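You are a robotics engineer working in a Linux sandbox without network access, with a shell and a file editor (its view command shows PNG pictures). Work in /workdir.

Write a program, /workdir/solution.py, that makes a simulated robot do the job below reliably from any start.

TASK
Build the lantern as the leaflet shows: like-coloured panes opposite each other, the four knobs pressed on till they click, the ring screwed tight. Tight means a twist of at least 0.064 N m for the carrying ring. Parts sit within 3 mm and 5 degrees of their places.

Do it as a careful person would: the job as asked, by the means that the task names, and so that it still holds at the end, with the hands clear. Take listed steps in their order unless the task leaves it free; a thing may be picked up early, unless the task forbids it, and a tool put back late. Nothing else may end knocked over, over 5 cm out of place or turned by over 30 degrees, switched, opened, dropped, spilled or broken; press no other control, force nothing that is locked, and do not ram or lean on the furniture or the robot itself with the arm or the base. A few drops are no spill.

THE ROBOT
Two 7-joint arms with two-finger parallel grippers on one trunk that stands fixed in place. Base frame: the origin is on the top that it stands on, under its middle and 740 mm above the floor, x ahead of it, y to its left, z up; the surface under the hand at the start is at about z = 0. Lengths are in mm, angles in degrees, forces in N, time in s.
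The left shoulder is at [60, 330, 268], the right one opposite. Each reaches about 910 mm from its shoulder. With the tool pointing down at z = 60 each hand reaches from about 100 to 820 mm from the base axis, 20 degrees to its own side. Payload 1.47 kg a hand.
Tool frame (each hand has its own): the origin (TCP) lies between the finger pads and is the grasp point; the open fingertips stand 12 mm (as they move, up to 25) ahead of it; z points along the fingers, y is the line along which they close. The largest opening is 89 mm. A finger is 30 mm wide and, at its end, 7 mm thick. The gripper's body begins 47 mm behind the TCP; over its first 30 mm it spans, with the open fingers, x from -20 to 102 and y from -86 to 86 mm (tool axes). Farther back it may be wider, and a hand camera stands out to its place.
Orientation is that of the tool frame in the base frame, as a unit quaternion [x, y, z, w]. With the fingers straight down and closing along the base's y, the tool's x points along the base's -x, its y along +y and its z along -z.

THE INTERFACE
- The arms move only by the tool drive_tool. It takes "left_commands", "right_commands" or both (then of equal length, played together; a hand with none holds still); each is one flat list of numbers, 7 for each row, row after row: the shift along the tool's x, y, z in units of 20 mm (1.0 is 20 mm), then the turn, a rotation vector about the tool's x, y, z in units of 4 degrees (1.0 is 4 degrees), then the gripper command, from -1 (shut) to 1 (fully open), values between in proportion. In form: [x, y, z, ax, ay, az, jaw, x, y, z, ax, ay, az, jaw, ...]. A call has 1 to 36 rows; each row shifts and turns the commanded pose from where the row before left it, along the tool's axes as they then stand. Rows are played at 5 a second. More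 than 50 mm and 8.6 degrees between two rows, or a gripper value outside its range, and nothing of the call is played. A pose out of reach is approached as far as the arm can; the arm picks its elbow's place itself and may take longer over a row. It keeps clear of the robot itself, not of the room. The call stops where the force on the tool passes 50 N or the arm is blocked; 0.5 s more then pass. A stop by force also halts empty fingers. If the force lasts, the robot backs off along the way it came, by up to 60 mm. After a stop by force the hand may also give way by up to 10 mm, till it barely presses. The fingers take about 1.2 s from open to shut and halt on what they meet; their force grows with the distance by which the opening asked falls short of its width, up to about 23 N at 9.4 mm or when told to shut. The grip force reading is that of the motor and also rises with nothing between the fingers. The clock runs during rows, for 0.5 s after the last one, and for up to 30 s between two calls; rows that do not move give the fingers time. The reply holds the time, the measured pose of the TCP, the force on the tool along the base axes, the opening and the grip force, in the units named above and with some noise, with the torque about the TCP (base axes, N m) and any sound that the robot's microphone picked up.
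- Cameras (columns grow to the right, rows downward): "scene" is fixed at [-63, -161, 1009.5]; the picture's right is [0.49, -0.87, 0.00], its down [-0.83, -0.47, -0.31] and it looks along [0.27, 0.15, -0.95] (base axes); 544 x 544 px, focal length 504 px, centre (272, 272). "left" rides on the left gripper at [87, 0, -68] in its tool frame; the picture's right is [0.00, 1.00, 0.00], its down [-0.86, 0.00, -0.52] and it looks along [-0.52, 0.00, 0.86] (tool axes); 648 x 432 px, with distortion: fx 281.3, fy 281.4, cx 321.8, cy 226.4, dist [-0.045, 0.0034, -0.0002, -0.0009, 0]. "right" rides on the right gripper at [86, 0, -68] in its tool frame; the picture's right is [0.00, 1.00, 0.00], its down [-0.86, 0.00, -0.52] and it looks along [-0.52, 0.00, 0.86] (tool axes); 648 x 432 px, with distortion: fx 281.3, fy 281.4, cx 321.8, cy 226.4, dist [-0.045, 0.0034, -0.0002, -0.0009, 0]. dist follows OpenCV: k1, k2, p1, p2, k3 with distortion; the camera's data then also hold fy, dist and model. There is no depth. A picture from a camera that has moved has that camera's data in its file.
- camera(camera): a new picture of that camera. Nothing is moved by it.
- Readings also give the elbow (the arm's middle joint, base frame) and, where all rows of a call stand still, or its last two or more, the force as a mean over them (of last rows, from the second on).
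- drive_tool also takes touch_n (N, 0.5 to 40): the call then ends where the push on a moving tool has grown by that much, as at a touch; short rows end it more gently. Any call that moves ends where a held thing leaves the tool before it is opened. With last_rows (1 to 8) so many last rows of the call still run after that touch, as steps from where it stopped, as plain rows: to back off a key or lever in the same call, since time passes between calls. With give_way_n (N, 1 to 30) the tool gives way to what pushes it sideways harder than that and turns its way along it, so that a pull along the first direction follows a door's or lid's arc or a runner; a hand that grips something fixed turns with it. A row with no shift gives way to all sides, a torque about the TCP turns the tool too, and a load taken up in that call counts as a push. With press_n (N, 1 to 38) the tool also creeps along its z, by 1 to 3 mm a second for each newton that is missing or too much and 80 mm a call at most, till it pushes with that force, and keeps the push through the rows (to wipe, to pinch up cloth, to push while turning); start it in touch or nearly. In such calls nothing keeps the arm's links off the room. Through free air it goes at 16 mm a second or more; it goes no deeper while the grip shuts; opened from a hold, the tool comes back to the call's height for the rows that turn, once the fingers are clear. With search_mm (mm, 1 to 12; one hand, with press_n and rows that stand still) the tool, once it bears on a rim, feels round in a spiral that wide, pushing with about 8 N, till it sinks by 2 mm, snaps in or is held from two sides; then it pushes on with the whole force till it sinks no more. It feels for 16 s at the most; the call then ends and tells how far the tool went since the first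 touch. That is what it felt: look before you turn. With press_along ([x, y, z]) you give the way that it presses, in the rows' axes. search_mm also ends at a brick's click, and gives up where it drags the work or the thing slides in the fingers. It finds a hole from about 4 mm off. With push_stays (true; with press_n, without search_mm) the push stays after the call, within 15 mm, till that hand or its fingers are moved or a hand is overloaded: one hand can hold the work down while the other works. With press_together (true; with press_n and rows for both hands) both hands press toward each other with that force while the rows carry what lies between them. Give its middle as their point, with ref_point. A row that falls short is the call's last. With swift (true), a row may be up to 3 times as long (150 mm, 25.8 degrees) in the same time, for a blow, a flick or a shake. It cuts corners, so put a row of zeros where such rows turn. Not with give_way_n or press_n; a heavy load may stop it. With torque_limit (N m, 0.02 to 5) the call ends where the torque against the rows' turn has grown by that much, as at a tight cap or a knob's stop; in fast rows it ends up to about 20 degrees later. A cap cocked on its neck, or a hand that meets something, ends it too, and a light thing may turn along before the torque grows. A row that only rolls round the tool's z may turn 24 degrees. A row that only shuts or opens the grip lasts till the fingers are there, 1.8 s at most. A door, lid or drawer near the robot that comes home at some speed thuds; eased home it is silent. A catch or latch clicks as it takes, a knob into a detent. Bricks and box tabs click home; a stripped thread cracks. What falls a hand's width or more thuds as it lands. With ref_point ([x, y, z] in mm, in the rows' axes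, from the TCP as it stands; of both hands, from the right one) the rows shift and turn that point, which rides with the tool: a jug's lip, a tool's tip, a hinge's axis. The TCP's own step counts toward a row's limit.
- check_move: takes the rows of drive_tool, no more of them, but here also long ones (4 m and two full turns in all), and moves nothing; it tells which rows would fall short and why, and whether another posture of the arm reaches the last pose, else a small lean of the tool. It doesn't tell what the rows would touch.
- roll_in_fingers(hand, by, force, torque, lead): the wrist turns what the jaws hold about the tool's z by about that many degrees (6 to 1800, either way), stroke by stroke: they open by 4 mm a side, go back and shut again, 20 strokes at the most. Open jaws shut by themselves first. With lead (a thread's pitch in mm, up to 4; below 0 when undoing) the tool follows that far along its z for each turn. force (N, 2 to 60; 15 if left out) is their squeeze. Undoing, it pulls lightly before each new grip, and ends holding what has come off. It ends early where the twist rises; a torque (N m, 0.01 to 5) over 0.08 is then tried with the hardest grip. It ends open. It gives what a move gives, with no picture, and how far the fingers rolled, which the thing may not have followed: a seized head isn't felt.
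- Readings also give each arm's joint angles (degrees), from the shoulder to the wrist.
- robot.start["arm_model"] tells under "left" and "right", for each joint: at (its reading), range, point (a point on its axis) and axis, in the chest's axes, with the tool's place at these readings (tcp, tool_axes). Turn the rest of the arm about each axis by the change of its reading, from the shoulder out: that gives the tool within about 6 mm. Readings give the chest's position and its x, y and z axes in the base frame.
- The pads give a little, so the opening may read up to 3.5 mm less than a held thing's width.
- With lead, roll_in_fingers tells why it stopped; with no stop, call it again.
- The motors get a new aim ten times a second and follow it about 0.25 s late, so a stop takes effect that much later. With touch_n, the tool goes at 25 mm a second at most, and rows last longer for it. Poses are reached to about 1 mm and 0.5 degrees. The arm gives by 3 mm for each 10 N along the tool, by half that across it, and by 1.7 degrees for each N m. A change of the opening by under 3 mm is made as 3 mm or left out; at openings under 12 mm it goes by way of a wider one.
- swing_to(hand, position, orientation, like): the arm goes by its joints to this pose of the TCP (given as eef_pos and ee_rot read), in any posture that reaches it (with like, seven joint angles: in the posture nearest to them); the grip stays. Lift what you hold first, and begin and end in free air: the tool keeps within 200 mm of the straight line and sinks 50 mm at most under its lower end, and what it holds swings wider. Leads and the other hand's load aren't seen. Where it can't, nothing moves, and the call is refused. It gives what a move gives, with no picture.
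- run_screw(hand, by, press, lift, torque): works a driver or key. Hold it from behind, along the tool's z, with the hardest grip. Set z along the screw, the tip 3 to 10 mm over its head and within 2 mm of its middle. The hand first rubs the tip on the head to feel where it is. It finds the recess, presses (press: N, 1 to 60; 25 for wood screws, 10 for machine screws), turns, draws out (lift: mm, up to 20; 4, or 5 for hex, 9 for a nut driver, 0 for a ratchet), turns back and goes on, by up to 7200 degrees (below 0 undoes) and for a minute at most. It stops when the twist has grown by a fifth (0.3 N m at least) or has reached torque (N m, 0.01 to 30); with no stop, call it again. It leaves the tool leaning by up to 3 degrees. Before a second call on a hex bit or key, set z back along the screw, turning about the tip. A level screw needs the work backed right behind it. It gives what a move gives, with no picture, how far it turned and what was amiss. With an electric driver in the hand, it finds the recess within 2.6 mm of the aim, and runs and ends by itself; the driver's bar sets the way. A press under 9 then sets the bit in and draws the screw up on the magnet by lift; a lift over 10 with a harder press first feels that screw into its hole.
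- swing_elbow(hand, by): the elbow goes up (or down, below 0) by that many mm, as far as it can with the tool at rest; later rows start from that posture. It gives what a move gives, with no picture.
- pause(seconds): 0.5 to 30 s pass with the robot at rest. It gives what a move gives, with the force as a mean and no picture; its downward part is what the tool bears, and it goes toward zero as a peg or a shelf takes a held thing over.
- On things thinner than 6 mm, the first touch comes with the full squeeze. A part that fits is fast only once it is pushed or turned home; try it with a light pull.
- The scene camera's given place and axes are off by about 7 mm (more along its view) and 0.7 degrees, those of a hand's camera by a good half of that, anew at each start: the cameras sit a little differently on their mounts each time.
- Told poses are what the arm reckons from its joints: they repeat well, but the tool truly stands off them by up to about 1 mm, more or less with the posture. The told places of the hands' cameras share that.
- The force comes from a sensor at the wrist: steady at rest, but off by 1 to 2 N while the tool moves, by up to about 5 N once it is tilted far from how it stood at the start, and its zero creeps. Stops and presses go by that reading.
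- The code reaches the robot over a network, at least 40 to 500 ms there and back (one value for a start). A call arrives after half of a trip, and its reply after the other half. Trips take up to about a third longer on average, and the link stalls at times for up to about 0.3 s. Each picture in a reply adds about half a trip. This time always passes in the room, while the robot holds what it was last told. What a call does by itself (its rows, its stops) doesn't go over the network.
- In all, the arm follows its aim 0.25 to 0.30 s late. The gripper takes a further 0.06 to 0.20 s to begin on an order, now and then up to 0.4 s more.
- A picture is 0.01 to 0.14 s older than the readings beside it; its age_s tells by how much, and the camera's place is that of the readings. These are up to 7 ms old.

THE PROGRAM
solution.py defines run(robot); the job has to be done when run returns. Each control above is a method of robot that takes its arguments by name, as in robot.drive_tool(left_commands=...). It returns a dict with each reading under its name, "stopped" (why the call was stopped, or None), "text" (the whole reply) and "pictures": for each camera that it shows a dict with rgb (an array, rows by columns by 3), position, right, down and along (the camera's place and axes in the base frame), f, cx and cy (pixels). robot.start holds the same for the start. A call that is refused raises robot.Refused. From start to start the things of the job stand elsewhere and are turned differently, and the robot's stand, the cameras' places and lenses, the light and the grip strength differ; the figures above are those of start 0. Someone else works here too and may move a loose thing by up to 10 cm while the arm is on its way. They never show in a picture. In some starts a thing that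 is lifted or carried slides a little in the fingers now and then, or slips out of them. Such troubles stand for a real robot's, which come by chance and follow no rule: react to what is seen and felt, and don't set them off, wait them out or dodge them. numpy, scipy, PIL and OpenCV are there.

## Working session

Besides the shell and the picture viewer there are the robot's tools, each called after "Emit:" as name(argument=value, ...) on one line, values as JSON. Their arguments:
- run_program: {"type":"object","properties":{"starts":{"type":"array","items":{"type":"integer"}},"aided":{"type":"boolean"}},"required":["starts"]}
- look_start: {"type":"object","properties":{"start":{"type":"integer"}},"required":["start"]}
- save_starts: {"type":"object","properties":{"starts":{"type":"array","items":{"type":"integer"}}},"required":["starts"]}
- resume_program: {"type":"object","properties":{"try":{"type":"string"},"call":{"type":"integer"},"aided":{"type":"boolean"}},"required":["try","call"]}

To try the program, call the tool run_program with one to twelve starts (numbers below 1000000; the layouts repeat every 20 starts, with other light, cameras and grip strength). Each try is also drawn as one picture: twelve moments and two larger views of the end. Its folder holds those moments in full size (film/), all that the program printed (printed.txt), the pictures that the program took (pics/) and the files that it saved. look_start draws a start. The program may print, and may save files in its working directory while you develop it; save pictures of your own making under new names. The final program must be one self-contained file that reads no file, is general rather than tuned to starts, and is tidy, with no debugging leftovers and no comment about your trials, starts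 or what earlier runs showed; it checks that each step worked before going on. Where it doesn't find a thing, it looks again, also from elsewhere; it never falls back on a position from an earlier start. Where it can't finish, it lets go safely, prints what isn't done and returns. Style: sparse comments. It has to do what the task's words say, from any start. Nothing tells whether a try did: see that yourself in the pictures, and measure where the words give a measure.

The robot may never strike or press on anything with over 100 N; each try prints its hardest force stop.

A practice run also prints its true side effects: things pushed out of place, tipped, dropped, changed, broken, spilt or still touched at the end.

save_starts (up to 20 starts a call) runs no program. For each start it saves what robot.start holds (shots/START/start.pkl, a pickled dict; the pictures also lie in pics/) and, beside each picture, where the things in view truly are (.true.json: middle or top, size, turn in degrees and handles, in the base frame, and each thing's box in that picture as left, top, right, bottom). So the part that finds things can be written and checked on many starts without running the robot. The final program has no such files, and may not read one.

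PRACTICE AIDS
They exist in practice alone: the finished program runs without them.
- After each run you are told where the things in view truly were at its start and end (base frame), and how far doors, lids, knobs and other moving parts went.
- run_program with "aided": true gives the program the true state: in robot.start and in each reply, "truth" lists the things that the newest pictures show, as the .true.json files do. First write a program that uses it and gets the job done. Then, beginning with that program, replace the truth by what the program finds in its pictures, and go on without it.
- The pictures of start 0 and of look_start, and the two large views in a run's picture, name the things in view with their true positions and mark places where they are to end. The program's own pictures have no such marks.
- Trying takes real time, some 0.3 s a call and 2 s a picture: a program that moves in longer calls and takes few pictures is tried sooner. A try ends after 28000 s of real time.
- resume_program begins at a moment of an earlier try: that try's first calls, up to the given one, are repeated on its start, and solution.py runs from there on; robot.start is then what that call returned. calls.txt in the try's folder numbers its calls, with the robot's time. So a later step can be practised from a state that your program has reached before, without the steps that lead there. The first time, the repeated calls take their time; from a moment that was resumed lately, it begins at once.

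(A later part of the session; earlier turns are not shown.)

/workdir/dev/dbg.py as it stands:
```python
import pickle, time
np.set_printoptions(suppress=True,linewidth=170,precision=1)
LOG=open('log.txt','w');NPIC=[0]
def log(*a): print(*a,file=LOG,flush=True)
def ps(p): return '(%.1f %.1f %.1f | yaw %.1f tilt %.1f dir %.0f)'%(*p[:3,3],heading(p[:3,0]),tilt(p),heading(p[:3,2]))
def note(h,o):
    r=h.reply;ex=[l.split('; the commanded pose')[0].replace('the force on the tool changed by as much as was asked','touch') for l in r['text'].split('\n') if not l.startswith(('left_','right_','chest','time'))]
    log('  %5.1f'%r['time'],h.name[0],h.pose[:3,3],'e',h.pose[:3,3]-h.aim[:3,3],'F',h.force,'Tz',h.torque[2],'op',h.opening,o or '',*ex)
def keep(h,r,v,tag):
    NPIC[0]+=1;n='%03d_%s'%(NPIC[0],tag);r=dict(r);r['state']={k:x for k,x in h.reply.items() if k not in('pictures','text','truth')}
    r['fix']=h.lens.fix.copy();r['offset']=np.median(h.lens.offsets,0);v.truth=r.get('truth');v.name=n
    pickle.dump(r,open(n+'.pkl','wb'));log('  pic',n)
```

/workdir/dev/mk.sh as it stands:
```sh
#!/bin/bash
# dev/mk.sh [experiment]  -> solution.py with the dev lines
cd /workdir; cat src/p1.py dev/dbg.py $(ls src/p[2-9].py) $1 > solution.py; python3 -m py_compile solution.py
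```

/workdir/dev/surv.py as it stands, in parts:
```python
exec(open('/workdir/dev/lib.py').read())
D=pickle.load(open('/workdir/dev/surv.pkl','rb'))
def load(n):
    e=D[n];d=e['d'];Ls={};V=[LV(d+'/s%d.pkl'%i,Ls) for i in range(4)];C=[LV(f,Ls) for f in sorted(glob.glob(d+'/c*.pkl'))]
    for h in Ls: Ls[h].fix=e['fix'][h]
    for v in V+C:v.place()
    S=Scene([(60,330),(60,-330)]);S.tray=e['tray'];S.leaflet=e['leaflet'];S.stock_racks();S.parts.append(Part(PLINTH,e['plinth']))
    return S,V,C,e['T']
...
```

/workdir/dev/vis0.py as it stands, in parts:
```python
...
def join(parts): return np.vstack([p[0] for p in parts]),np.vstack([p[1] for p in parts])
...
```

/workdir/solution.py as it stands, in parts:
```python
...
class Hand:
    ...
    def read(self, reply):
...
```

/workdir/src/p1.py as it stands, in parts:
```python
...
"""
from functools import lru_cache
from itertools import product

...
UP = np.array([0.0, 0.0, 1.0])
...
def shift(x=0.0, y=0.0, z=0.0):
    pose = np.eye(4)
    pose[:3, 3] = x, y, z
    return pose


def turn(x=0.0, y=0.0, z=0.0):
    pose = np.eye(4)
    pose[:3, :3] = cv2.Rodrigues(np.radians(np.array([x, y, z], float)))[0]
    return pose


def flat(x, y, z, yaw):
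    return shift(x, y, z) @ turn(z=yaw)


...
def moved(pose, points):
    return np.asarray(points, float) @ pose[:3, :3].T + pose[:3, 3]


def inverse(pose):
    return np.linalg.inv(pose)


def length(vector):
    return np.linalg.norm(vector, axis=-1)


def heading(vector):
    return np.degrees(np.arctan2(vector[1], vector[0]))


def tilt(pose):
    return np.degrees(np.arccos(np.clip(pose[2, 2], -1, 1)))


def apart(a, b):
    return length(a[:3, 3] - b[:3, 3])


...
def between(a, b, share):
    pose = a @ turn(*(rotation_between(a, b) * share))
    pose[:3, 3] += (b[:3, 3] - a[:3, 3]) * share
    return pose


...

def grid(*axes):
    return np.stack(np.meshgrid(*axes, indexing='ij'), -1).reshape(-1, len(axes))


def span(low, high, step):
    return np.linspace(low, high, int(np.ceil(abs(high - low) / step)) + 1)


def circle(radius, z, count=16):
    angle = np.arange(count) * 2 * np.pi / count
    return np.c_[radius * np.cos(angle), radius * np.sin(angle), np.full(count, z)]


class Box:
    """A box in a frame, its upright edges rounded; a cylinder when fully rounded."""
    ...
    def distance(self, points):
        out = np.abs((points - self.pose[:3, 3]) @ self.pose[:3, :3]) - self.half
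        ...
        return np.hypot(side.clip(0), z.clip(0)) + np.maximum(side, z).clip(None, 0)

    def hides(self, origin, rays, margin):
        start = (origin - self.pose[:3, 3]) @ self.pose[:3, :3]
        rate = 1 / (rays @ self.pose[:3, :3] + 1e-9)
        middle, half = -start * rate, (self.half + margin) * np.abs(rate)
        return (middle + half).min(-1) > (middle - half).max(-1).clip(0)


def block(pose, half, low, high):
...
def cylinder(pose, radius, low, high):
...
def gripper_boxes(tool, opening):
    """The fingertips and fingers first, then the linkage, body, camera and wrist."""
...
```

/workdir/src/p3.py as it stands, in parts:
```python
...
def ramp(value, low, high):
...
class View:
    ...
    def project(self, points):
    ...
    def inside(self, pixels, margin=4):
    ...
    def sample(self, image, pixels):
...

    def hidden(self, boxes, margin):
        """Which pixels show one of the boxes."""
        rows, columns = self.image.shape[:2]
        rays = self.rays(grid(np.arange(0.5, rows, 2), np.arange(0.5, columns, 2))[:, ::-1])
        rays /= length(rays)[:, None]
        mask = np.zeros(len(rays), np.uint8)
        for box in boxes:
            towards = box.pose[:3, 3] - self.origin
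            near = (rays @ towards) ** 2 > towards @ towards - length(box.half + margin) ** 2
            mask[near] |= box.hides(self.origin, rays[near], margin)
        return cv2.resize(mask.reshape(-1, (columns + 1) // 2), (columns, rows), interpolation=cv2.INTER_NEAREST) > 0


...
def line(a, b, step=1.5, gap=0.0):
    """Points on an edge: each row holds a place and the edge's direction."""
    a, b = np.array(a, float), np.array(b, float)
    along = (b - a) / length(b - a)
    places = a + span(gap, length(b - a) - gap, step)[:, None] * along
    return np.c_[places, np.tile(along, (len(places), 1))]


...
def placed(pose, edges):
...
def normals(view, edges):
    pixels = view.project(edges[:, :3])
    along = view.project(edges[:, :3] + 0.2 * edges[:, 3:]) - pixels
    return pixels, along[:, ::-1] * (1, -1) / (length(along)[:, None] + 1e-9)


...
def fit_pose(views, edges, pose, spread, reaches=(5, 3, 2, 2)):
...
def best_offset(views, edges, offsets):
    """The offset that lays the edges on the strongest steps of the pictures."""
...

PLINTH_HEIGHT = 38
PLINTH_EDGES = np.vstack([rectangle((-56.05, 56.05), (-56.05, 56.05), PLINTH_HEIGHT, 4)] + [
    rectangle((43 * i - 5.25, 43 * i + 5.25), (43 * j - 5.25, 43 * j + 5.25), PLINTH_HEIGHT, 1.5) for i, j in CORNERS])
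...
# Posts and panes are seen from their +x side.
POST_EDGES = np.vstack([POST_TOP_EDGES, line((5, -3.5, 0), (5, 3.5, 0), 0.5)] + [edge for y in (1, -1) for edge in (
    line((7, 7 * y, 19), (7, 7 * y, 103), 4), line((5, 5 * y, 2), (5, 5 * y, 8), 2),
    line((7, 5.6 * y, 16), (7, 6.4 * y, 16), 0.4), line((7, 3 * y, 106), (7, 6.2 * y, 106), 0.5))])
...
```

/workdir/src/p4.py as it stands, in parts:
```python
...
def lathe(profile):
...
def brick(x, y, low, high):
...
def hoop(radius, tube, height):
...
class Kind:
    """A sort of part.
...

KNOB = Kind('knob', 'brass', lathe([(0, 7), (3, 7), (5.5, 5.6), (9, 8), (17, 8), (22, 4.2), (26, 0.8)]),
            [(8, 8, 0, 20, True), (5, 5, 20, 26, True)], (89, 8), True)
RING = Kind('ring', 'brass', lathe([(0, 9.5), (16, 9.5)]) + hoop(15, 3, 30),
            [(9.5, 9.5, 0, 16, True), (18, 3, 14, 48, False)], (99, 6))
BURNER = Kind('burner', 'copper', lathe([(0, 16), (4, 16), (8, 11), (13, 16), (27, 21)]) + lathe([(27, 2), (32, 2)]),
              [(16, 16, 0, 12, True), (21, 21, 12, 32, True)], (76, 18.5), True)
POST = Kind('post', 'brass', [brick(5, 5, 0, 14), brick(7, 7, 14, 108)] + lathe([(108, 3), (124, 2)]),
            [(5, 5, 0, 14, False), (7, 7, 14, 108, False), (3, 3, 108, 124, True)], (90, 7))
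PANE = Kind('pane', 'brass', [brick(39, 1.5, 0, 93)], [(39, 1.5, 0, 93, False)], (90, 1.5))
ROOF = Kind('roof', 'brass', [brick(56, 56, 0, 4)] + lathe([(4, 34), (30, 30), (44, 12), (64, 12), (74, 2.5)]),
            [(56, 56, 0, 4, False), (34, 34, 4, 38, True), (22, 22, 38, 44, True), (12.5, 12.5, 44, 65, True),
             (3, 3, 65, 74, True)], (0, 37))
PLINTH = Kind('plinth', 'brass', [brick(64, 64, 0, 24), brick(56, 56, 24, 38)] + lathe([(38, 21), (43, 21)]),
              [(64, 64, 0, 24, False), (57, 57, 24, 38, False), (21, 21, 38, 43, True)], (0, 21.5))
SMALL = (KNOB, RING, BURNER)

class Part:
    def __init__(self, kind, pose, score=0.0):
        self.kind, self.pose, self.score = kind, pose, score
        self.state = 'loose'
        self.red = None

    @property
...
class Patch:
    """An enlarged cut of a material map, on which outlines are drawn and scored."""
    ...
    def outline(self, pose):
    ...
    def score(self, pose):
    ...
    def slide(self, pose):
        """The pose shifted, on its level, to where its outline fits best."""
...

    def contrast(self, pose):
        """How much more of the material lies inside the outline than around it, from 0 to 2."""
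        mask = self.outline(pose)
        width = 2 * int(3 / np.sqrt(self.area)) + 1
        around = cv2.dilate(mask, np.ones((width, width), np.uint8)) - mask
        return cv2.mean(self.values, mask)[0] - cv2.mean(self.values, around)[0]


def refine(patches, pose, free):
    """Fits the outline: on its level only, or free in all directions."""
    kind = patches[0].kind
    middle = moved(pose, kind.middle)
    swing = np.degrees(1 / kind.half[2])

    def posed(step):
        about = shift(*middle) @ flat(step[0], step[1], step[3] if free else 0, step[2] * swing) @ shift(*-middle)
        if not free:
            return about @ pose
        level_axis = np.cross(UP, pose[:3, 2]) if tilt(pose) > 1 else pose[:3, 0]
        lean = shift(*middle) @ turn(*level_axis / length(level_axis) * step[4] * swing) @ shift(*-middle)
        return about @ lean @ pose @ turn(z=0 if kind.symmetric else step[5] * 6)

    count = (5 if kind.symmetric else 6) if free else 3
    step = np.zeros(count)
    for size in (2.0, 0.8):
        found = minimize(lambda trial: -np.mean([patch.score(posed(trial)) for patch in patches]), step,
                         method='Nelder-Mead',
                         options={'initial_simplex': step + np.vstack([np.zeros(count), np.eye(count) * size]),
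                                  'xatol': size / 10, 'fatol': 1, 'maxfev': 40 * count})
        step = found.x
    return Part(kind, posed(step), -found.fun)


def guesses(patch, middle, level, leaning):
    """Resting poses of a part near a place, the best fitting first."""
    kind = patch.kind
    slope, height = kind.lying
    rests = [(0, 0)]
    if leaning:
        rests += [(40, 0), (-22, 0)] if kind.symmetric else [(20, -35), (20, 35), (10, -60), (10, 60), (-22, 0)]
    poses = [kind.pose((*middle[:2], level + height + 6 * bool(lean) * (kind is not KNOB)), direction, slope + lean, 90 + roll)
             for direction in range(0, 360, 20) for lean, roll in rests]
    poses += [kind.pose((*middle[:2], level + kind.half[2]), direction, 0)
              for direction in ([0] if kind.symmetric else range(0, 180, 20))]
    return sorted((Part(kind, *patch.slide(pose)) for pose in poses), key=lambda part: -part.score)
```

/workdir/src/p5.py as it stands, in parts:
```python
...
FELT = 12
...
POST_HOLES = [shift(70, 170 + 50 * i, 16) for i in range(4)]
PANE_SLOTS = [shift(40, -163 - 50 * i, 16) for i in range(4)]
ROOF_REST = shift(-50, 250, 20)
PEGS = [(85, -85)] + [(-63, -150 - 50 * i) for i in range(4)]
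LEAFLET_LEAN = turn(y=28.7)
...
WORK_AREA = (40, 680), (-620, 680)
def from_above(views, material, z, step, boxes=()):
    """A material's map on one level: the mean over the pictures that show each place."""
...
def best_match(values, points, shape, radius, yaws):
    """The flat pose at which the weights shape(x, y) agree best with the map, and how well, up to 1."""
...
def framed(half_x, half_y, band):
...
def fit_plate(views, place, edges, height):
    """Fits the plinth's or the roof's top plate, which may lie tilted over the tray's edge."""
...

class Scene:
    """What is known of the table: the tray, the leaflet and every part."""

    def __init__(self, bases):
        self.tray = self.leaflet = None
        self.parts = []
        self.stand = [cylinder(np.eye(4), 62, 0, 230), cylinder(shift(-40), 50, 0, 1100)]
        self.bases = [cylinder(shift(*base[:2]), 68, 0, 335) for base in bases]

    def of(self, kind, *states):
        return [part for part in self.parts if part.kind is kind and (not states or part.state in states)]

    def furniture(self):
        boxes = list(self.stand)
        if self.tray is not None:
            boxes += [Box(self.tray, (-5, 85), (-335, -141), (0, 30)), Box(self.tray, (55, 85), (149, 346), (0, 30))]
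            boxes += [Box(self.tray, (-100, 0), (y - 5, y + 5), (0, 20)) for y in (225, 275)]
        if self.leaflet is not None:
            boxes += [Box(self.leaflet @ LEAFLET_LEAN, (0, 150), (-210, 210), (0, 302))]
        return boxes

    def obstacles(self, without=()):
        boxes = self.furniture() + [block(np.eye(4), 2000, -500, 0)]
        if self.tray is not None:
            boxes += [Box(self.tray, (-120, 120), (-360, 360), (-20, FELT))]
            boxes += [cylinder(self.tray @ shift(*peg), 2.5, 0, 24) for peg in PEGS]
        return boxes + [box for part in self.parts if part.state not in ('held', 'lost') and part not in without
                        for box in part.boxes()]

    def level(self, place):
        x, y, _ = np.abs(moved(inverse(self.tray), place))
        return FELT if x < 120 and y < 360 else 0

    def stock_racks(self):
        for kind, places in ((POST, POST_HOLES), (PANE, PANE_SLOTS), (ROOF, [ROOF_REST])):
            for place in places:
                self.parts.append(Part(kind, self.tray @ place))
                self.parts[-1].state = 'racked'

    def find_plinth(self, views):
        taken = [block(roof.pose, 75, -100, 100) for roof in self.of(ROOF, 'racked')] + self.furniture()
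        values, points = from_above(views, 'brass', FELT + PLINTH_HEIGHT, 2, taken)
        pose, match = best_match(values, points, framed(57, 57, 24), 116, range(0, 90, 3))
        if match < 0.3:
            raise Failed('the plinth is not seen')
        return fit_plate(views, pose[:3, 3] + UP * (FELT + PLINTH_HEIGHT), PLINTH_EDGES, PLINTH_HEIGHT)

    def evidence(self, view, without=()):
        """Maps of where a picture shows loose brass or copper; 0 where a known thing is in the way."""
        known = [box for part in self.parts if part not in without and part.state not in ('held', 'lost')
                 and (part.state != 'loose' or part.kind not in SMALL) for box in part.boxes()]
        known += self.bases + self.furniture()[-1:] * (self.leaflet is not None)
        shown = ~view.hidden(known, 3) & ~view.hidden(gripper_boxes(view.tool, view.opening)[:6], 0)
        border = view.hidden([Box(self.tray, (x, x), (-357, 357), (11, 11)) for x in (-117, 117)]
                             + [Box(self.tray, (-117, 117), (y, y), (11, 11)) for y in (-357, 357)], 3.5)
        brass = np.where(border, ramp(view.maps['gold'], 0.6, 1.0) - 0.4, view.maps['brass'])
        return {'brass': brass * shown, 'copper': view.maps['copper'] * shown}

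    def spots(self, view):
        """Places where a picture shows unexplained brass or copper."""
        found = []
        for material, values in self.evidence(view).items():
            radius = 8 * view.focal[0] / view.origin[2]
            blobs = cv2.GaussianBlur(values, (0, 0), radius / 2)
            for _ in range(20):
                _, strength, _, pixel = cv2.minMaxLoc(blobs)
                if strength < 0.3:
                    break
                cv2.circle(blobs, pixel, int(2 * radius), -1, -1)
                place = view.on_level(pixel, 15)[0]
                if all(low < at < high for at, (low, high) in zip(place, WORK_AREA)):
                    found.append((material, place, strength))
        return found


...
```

View /workdir/pics/a.png

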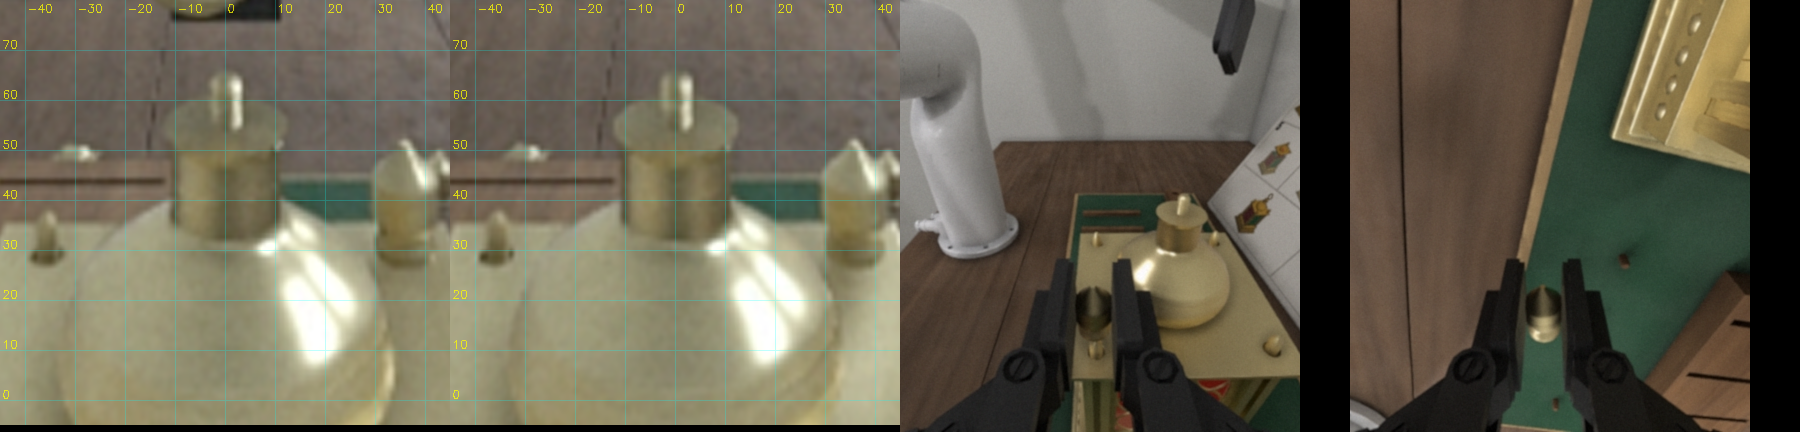

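```bash
cd /workdir
python3 - <<'E'
s=open('/workdir/src/p1.py').read()
s=s.replace('''    def hides(self, origin, rays, margin):
        start = (origin - self.pose[:3, 3]) @ self.pose[:3, :3]
        rate = 1 / (rays @ self.pose[:3, :3] + 1e-9)
        middle, half = -start * rate, (self.half + margin) * np.abs(rate)
        return (middle + half).min(-1) > (middle - half).max(-1).clip(0)
''','''    def hides(self, origin, rays, margin, reach=np.inf):
        start = (origin - self.pose[:3, 3]) @ self.pose[:3, :3]
        rate = 1 / (rays @ self.pose[:3, :3] + 1e-9)
        middle, half = -start * rate, (self.half + margin) * np.abs(rate)
        return (middle + half).min(-1).clip(None, reach) > (middle - half).max(-1).clip(0)
''')
s=s.replace("from functools import lru_cache\nfrom itertools import product","from collections import namedtuple\nfrom functools import lru_cache\nfrom itertools import islice, product")
s=s.replace('''def grid(*axes):''','''def along(a, b, step):
    return [between(a, b, share) for share in np.linspace(0, 1, int(apart(a, b) // step) + 2)]


def grid(*axes):''')
open('/workdir/src/p1.py','w').write(s)
s=open('/workdir/src/p3.py').read()
s=s.replace("line((5, -3.5, 0), (5, 3.5, 0), 0.5)","line((5, -3.5, 1.8), (5, 3.5, 1.8), 0.5)").replace("line((5, 5 * y, 2), (5, 5 * y, 8), 2)","line((5, 5 * y, 4), (5, 5 * y, 10), 2)")
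s=s.replace("""    along = (b - a) / length(b - a)
    places = a + span(gap, length(b - a) - gap, step)[:, None] * along
    return np.c_[places, np.tile(along, (len(places), 1))]""","""    way = (b - a) / length(b - a)
    places = a + span(gap, length(b - a) - gap, step)[:, None] * way
    return np.c_[places, np.tile(way, (len(places), 1))]""")
s=s.replace("""    along = view.project(edges[:, :3] + 0.2 * edges[:, 3:]) - pixels
    return pixels, along[:, ::-1] * (1, -1) / (length(along)[:, None] + 1e-9)""","""    way = view.project(edges[:, :3] + 0.2 * edges[:, 3:]) - pixels
    return pixels, way[:, ::-1] * (1, -1) / (length(way)[:, None] + 1e-9)""")
s=s.replace('''    def hidden(self, boxes, margin):''','''    def shows(self, points, boxes):
        """Which of the points lie in the picture and behind neither the fingers nor a box."""
        shown = self.inside(self.project(points), 8) & ((points - self.origin) @ self.axes[:, 2] > 30)
        for box in list(boxes) + self.fingers():
            shown &= ~box.hides(self.origin, points - self.origin, 0, 0.97)
        return shown

    def fingers(self):
        return gripper_boxes(self.tool, self.opening)[:6]

    def hidden(self, boxes, margin):''')
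s=s.replace('''PLINTH_HEIGHT = 38''','''def seek_pose(view, edges, pose, spread, boxes=()):
    """Fits the edges that the picture can show, after a search over twice the spread of the place."""
    edges = edges[view.shows(moved(pose, edges[:, :3]), boxes)]
    if len(edges) < 20:
        return pose, 0.0
    offsets = grid(*[span(-2 * size, 2 * size, 0.6) if size >= 1 else [0] for size in spread[:3]])
    pose = shift(*best_offset([view], placed(pose, edges), offsets @ pose[:3, :3].T)) @ pose
    return fit_pose([view], edges, pose, spread, (4, 3, 2, 2))


PLINTH_HEIGHT = 38''')
open('/workdir/src/p3.py','w').write(s)

s=open('/workdir/src/p4.py').read()
a=s.index("KNOB = Kind");b=s.index("SMALL =")
s=s[:a]+'''KNOB = Kind('knob', 'brass', lathe([(0, 7), (3, 7), (5.5, 5.6), (9, 8), (17, 8), (22, 4.2), (26, 0.8)]),
            [(8, 8, 0, 20, True), (5, 5, 20, 26, True)], (89, 8), True)
RING = Kind('ring', 'brass', lathe([(0, 9.5), (8, 9.3), (13, 7), (16, 4)]) + hoop(15, 3.1, 30),
            [(9.5, 9.5, 0, 16, True), (18, 3, 21, 39, False), (13, 3, 15, 48, False)], (99, 6.3))
BURNER = Kind('burner', 'copper', lathe([(0, 16), (4, 16), (8, 11), (13, 16), (27, 21)]) + lathe([(27, 2), (32, 2)]),
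              [(16, 16, 0, 12, True), (21, 21, 12, 32, True)], (76, 18.5), True)
POST = Kind('post', 'brass', [brick(5, 5, 0, 16), brick(7, 7, 16, 110)] + lathe([(110, 3), (124, 1.5)]),
            [(5, 5, 0, 16, False), (7, 7, 16, 110, False), (3, 3, 110, 124, True)], (90, 7))
PANE = Kind('pane', 'brass', [brick(39, 1.5, 0, 93)], [(39, 1.5, 0, 93, False)], (90, 1.5))
ROOF = Kind('roof', 'brass', [brick(56, 56, 0, 3)] + lathe([(3, 34), (18, 32), (38, 11), (54, 12), (65, 2.5)]),
            [(56, 56, 0, 3, False), (34, 34, 3, 26, True), (25, 25, 26, 37, True), (12, 12, 37, 54, True),
             (2.5, 2.5, 54, 65, True)], (0, 32.5))
PLINTH = Kind('plinth', 'brass', [brick(64, 64, 0, 24), brick(56, 56, 24, 38)] + lathe([(38, 21), (43, 21)]),
              [(64, 64, 0, 24, False), (56, 56, 24, 38, False), (21, 21, 38, 43, True)], (0, 21.5))
'''+s[b:]
s=s.replace('''    def __init__(self, kind, pose, score=0.0):
        self.kind, self.pose, self.score = kind, pose, score
        self.state = 'loose'
        self.red = None
''','''    """state is one of racked, loose, held, fitted and lost."""

    def __init__(self, kind, pose, score=0.0, state='loose'):
        self.kind, self.pose, self.score, self.state = kind, pose, score, state
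        self.leaning = False
        self.red = None
''')
s=s.replace('''    def contrast(self, pose):''','''    def fill(self, pose):
        """How wholly the outline is filled with the material where it can be seen, up to 1."""
        mask = self.outline(pose)
        return cv2.mean(self.values, mask)[0] / max(0.35, cv2.mean(np.abs(self.values), mask)[0])

    def contrast(self, pose):''')
a=s.index("def refine");b=s.index("def guesses")
s=s[:a]+'''def fit_outline(patches, posed, count, stiffness=0.0):
    """The pose posed(step) whose outline fits best; a unit step should move it by about a millimetre."""
    def misfit(step):
        return np.sum(stiffness * step ** 2) - np.mean([patch.score(posed(step)) for patch in patches])

    best = np.zeros(count)
    for size in (2.0, 0.8):
        simplex = best + np.vstack([np.zeros(count), np.eye(count) * size])
        found = minimize(misfit, best, method='Nelder-Mead',
                         options={'initial_simplex': simplex, 'xatol': size / 10, 'fatol': 1, 'maxfev': 40 * count})
        best = found.x
    return Part(patches[0].kind, posed(best), -found.fun)


def refine(patches, pose, free):
    """Fits the outline: on its level only, or free in all directions."""
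    kind = patches[0].kind
    middle = moved(pose, kind.middle)
    swing = np.degrees(1 / kind.half[2])
    level_axis = turn(z=heading(pose[:3, 2]))[:3, 1]

    def posed(step):
        x, y, yaw, z, lean, roll = np.r_[step, np.zeros(6 - len(step))]
        about = flat(x, y, z, yaw * swing) @ turn(*level_axis * lean * swing)
        return shift(*middle) @ about @ shift(*-middle) @ pose @ turn(z=6 * roll)

    return fit_outline(patches, posed, (5 if kind.symmetric else 6) if free else 3)


'''+s[b:]
a=s.index("def guesses")
s=s[:a]+'''def guesses(patch, place, level, leaning):
    """Poses of a part near a place, the best fitting first: lying or standing, or else leaning on something."""
    kind = patch.kind
    slope, height = kind.lying
    if not leaning:
        rests = [(slope, 0, height, 360), (0, 0, kind.half[2], 20 if kind.symmetric else 180)]
    elif kind.symmetric:
        rests = [(slope + lean, 0, height + 2, 360) for lean in (42, -22)]
    else:
        rests = [(slope + lean, roll, height + 7, 360) for lean, roll in ((20, -30), (20, 30), (10, -55), (10, 55), (-20, 0))]
    poses = [kind.pose((*place[:2], level + height), direction, slope, 90 + roll)
             for slope, roll, height, most in rests for direction in range(0, most, 20)]
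    return sorted((Part(kind, *patch.slide(pose)) for pose in poses), key=lambda part: -part.score)


'''
open('/workdir/src/p4.py','w').write(s)

s=open('/workdir/src/p5.py').read()
s=s.replace("(-335, -141), (0, 30)","(-335, -141), (0, 32)").replace("(149, 346), (0, 30)","(149, 346), (0, 32)")
s=s.replace("PANE_SLOTS = [shift(40, -163 - 50 * i, 16)","PANE_SLOTS = [shift(40, -163 - 50 * i, 16.3)")
a=s.index("class Scene")
s=s[:a]+'''class Scene:
    """What is known of the table: the tray, the leaflet and every part."""

    def __init__(self, bases):
        self.tray = self.leaflet = None
        self.parts = []
        self.stand = [cylinder(np.eye(4), 62, 0, 230), cylinder(shift(-20), 60, 0, 1100)]
        self.bases = [cylinder(shift(*base[:2]), 66, 0, 335) for base in bases]

    def of(self, kind, *states):
        return [part for part in self.parts if part.kind is kind and (not states or part.state in states)]

    def standing(self, without=()):
        return [part for part in self.parts if part.state not in ('held', 'lost') and part not in without]

    def backdrop(self):
        return [] if self.leaflet is None else [Box(self.leaflet @ LEAFLET_LEAN, (0, 150), (-210, 210), (0, 302))]

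    def furniture(self):
        boxes = self.stand + self.bases + self.backdrop()
        if self.tray is not None:
            boxes += [Box(self.tray, (-5, 85), (-335, -141), (0, 32)), Box(self.tray, (55, 85), (149, 346), (0, 32))]
            boxes += [Box(self.tray, (-100, 0), (y - 5, y + 5), (0, 20)) for y in (225, 275)]
            boxes += [cylinder(self.tray @ shift(*peg), 2.5, 0, 24) for peg in PEGS]
        return boxes

    def ground(self):
        tray = [] if self.tray is None else [Box(self.tray, (-120, 120), (-360, 360), (-20, FELT))]
        return tray + [block(np.eye(4), 2000, -500, 0)]

    def things(self, without=()):
        return self.furniture() + [box for part in self.standing(without) for box in part.boxes()]

    def obstacles(self, without=()):
        return self.ground() + self.things(without)

    def height(self):
        return max([140] + [moved(part.pose, part.kind.points)[:, 2].max() for part in self.standing()])

    def from_edge(self, place):
        """How far a place lies outside the tray's edge; below 0 on the tray."""
        x, y, _ = np.abs(moved(inverse(self.tray), place))
        return max(x - 120, y - 360)

    def level(self, place):
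        return FELT if self.from_edge(place) < 0 else 0

    def stock_racks(self):
        for kind, places in ((POST, POST_HOLES), (PANE, PANE_SLOTS), (ROOF, [ROOF_REST])):
            self.parts += [Part(kind, self.tray @ place, state='racked') for place in places]

    def find_plinth(self, views):
        taken = [block(roof.pose, 75, -100, 100) for roof in self.of(ROOF, 'racked')] + self.furniture()
        values, points = from_above(views, 'brass', FELT + PLINTH_HEIGHT, 2, taken)
        pose, match = best_match(values, points, framed(57, 57, 24), 116, range(0, 90, 6))
        place = pose[:3, 3] + UP * (FELT + PLINTH_HEIGHT)
        pose, matched = fit_plate(self.best_views(views, place, self.of(PLINTH))[:3], place, PLINTH_EDGES, PLINTH_HEIGHT)
        log('plinth', match, matched, pose is not None and ps(pose))  #D
        return pose if match > 0.3 and matched > 0.3 else None

    def best_views(self, views, place, without=()):
        """The pictures that show a place, those from the most nearly above and most freely first."""
        around, boxes = np.vstack([circle(10, 4, 6), circle(22, 4, 6)]) + place, self.things(without)
        seen = [(view.shows(around, boxes).mean(), view) for view in views]
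        rank = [(length(view.origin - place) / share ** 2, view) for share, view in seen if share > 0.4]
        return [view for _, view in sorted(rank, key=lambda entry: entry[0])]

    def evidence(self, view, without=()):
        """Maps of where a picture shows loose brass or copper; 0 where a known thing is in the way."""
        known = self.bases + self.backdrop() + [box for part in self.standing(without) for box in part.boxes()]
        shown = ~view.hidden(known, 2.5) & ~view.hidden(view.fingers(), 0)
        border = view.hidden([Box(self.tray, (x, x), (-357, 357), (11, 11)) for x in (-117, 117)]
                             + [Box(self.tray, (-117, 117), (y, y), (11, 11)) for y in (-357, 357)], 3.5)
        brass = np.where(border, ramp(view.maps['gold'], 0.6, 1.0) - 0.4, view.maps['brass'])
        return {'brass': brass * shown, 'copper': view.maps['copper'] * shown}

    def find_small(self, views, without=()):
        """The small parts in the pictures that are not yet known, the clearest first."""
        maps = {view: self.evidence(view, without) for view in views}
        found = []
        for material in ('copper', 'brass'):
            tried = []
            for place in spots({view: maps[view][material] for view in views}):
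                pair = self.best_views(views, place, without)[:2]
                if (not pair or any(length(place - other) < 12 for other in tried)
                        or any(box.distance(place) < 5 for part in found for box in part.boxes())):
                    continue
                tried.append(place)
                for kind in (RING, KNOB) if material == 'brass' else (BURNER,):
                    patches = [Patch(view, kind, place, maps[view][material], 12 + kind.half.max()) for view in pair]
                    part = self.identify(patches, place)
                    if part is not None:
                        found.append(part)
                        break
        return distinct(found)

    def identify(self, patches, place):
        """The part as the patches show it, or None."""
        kind = patches[0].kind
        near_edge = abs(self.from_edge(place)) < 14 + 2 * kind.half.max()
        levels = (0, FELT) if near_edge else (self.level(place),)
        fits = [refine(patches, guess.pose, False) for level in levels for guess in guesses(patches[0], place, level, False)[:2]]
        part = max(fits, key=lambda fit: fit.score)
        if min(patch.fill(part.pose) for patch in patches) < 0.15 * (not near_edge):
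            return None
        floor = self.level(part.middle)
        sunk = abs(moved(part.pose, kind.points)[:, 2].min() - floor) > 3
        starts = [part] + guesses(patches[0], place, 0 if near_edge else floor, True)[:3]
        free = max((refine(patches, start.pose, True) for start in starts), key=lambda fit: fit.score)
        if len(patches) > 1 and (sunk or free.score > 1.1 * part.score):
            part, part.leaning = free, True
        fill, contrast = np.mean([(patch.fill(part.pose), patch.contrast(part.pose)) for patch in patches], 0)
        log('  ident', kind.name, part.middle, ps(part.pose)[-20:], 'lean', part.leaning, '%.0f/%.0f fill %.2f con %.2f' % (part.score, free.score, fill, contrast))  #D
        part.score *= contrast
        return part if fill > 0.7 and contrast > 0.8 and -4 < part.middle[2] - floor < 45 else None


def spots(maps):
    """Places where the pictures agree that the material lies on the table or the tray, the strongest first."""
    x, y = (np.arange(*limits, 2) for limits in WORK_AREA)
    best = np.full((len(x), len(y)), -1.0)
    heights = np.zeros(best.shape)
    for z in (8, 20, 30):
        points = grid(x, y, [z]).reshape(len(x), len(y), 3)
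        total, count = 0, 0.3
        for view, values in maps.items():
            pixels = view.project(points)
            weight = view.inside(pixels) * (view.origin[2] / length(points - view.origin)) ** 6
            seen = view.sample(values, pixels)
            total, count = total + weight * seen, count + weight * np.abs(seen)
        blobs = cv2.GaussianBlur(total / count, (0, 0), 2)
        heights[blobs > best] = z
        best = np.maximum(best, blobs)
    found = []
    while best.max() > 0.1 and len(found) < 40:
        i, j = np.unravel_index(np.argmax(best), best.shape)
        found.append(np.array([x[i], y[j], heights[i, j]]))
        cv2.circle(best, (int(j), int(i)), 7, -1, -1)
    return found


def distinct(parts):
    """The best of each group of sightings that overlap."""
    kept = []
    for part in sorted(parts, key=lambda part: -part.score):
        if all(min(box.distance(part.middle) for box in other.boxes()) > 4 for other in kept):
            kept.append(part)
    return kept


'''
open('/workdir/src/p5.py','w').write(s)
s=open('/workdir/dev/lib.py').read()
s=s.replace("np.set_printoptions","VERB=[0]\ndef log(*a):\n    if VERB[0]: print(*a)\nnp.set_printoptions")
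open('/workdir/dev/lib.py','w').write(s)
E
cat > dev/t25.py <<'E'
exec(open('/workdir/dev/surv.py').read())
NAME={'knob':'knob','ring':'carrying','burner':'burner'};VERB[0]=len(sys.argv)>1
FF={}
for n in [int(a) for a in sys.argv[1:]] or sorted(D):
    S,V,C,T=load(n);t0=time.time();F=S.find_small(V+C);o=[];FF[n]=[(p.kind.name,p.pose,p.leaning) for p in F]
    for p in F:
        t=min([t for t in T if NAME[p.kind.name] in t['name']],key=lambda t:length(p.middle-t['centre']));dd=length(p.middle-t['centre'])
        o.append('%s%s %.1f t%+.0f d%+.0f'%(p.kind.name[0],'L'*p.leaning,dd,tilt(p.pose)-t['tilt'],(heading(p.pose[:3,2])-t['yaw']+90+180)%360-180)+(' FALSE%s'%p.middle.round() if dd>8 else ''))
    print(n,' | '.join(o),[t['centre'] for t in T if any(k in t['name'] for k in NAME.values()) and min(length(p.middle-t['centre']) for p in F)>8],round(time.time()-t0,1))
if len(sys.argv)==1: pickle.dump(FF,open('dev/found.pkl','wb'))
E
python3 dev/t25.py
```

```text
20 r 2.0 t+0 d+1 | bL 2.0 t-15 d+161 | k 1.5 t+2 d-12 | k 0.7 t+2 d-91 | k 1.4 t+2 d+2 | k 4.0 t-137 d+98 [] 15.5
21 b 0.9 t+0 d-100 | r 0.7 t+0 d+0 | k 0.9 t+2 d-167 | k 1.1 t+2 d-13 | k 0.4 t+2 d-176 [[249.0, -13.0, 20.0]] 17.9
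22 b 1.1 t+0 d-123 | rL 2.0 t+2 d-2 | k 1.5 t+2 d-166 | k 1.6 t+2 d-166 | k 1.5 t+2 d-90 | k 2.4 t+2 d-166 [] 11.8
23 b 0.8 t+0 d-60 | r 1.2 t-1 d+0 | k 1.2 t+2 d-14 | k 2.2 t+2 d-91 | k 1.6 t+2 d+2 | k 1.3 t+2 d-11 [] 14.6
24 b 0.8 t+0 d-21 | k 0.6 t+2 d-168 | k 0.7 t+2 d-0 | k 1.2 t+2 d+1 | rL 1.9 t+6 d-20 | k 1.0 t+2 d-12 [] 8.9
25 r 1.0 t+0 d+0 | b 2.4 t+0 d+179 | k 1.1 t+2 d-167 | k 1.8 t+2 d-165 | rL 239.7 t-94 d-43 FALSE[180. -99.  24.] [[218.0, 96.0, 20.0]] 10.2
26 b 1.4 t+0 d-103 | r 1.5 t+0 d+1 | k 0.2 t+2 d-13 | k 0.5 t+2 d-12 | k 0.9 t+2 d-167 | k 0.5 t+2 d-10 [] 19.0
27 r 0.7 t+0 d-0 | b 1.2 t+0 d+34 | k 1.9 t+2 d+2 | k 1.4 t-3 d-13 | rL 340.2 t+65 d+169 FALSE[ 267. -125.   10.] | rL 450.9 t+63 d+72 FALSE[ 409. -263.    9.] [[268.0, -127.0, 20.0], [408.0, -265.0, 20.0]] 13.1
28 bL 2.0 t-15 d+175 | k 2.6 t+2 d-12 | k 0.8 t+2 d-13 | rL 1.2 t-0 d+7 | rL 274.3 t-113 d-18 FALSE[ 180. -234.   22.] | k 1.1 t+2 d-39 [] 14.0
29 bL 7.4 t+13 d-114 | r 1.9 t+0 d-0 | k 0.7 t+2 d-14 | k 0.9 t+2 d-13 | k 2.4 t+2 d-168 | kL 2.6 t+5 d+97 [] 12.6
30 b 1.5 t+0 d-158 | r 2.3 t+0 d+1 | k 1.2 t+2 d-12 | k 1.0 t+2 d-13 | k 0.5 t+2 d-13 | k 1.4 t+2 d-91 [] 14.1
31 b 0.4 t+0 d-56 | r 0.8 t+0 d+0 | k 0.6 t+2 d-89 | k 3.4 t+22 d-131 | rL 291.6 t-77 d-174 FALSE[ 200. -234.   16.] | rL 228.5 t-96 d-160 FALSE[ 216. -155.   24.] [[196.0, -233.0, 8.0]] 9.9
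32 b 0.4 t+0 d+93 | rL 0.5 t+3 d-13 | k 1.5 t+2 d-12 | k 1.5 t+0 d-79 | k 1.6 t+2 d-168 | k 1.1 t+2 d-12 [] 12.7
34 b 1.1 t+0 d-148 | r 1.0 t+0 d-0 | k 0.4 t+2 d-14 | k 1.6 t+2 d-11 | k 0.9 t+2 d+5 | k 1.2 t+2 d-11 [] 12.6
35 b 3.3 t-1 d-14 | k 0.1 t+2 d-12 | k 0.9 t+2 d-13 | rL 1.3 t+3 d+7 | k 0.4 t+2 d-12 | kL 0.5 t+39 d-6 [] 14.5
36 b 0.6 t+0 d-28 | r 0.4 t+0 d+0 | k 0.8 t-3 d-19 | k 0.9 t+2 d+162 | k 0.6 t+2 d-90 | k 0.3 t-3 d-4 [] 15.3
38 b 1.7 t+0 d+172 | k 0.5 t+2 d-13 | k 1.3 t+2 d-168 | k 1.5 t-3 d-148 | rL 1.1 t+3 d-13 | r 432.1 t-115 d+49 FALSE[ 228. -146.   36.] [[183.0, -107.0, 8.0]] 13.3
39 rL 1.4 t+6 d+1 | b 2.2 t+0 d+50 | k 0.6 t+2 d-12 | k 0.7 t+2 d-178 | k 0.6 t+2 d-170 | k 0.8 t+2 d-14 [] 12.8
```

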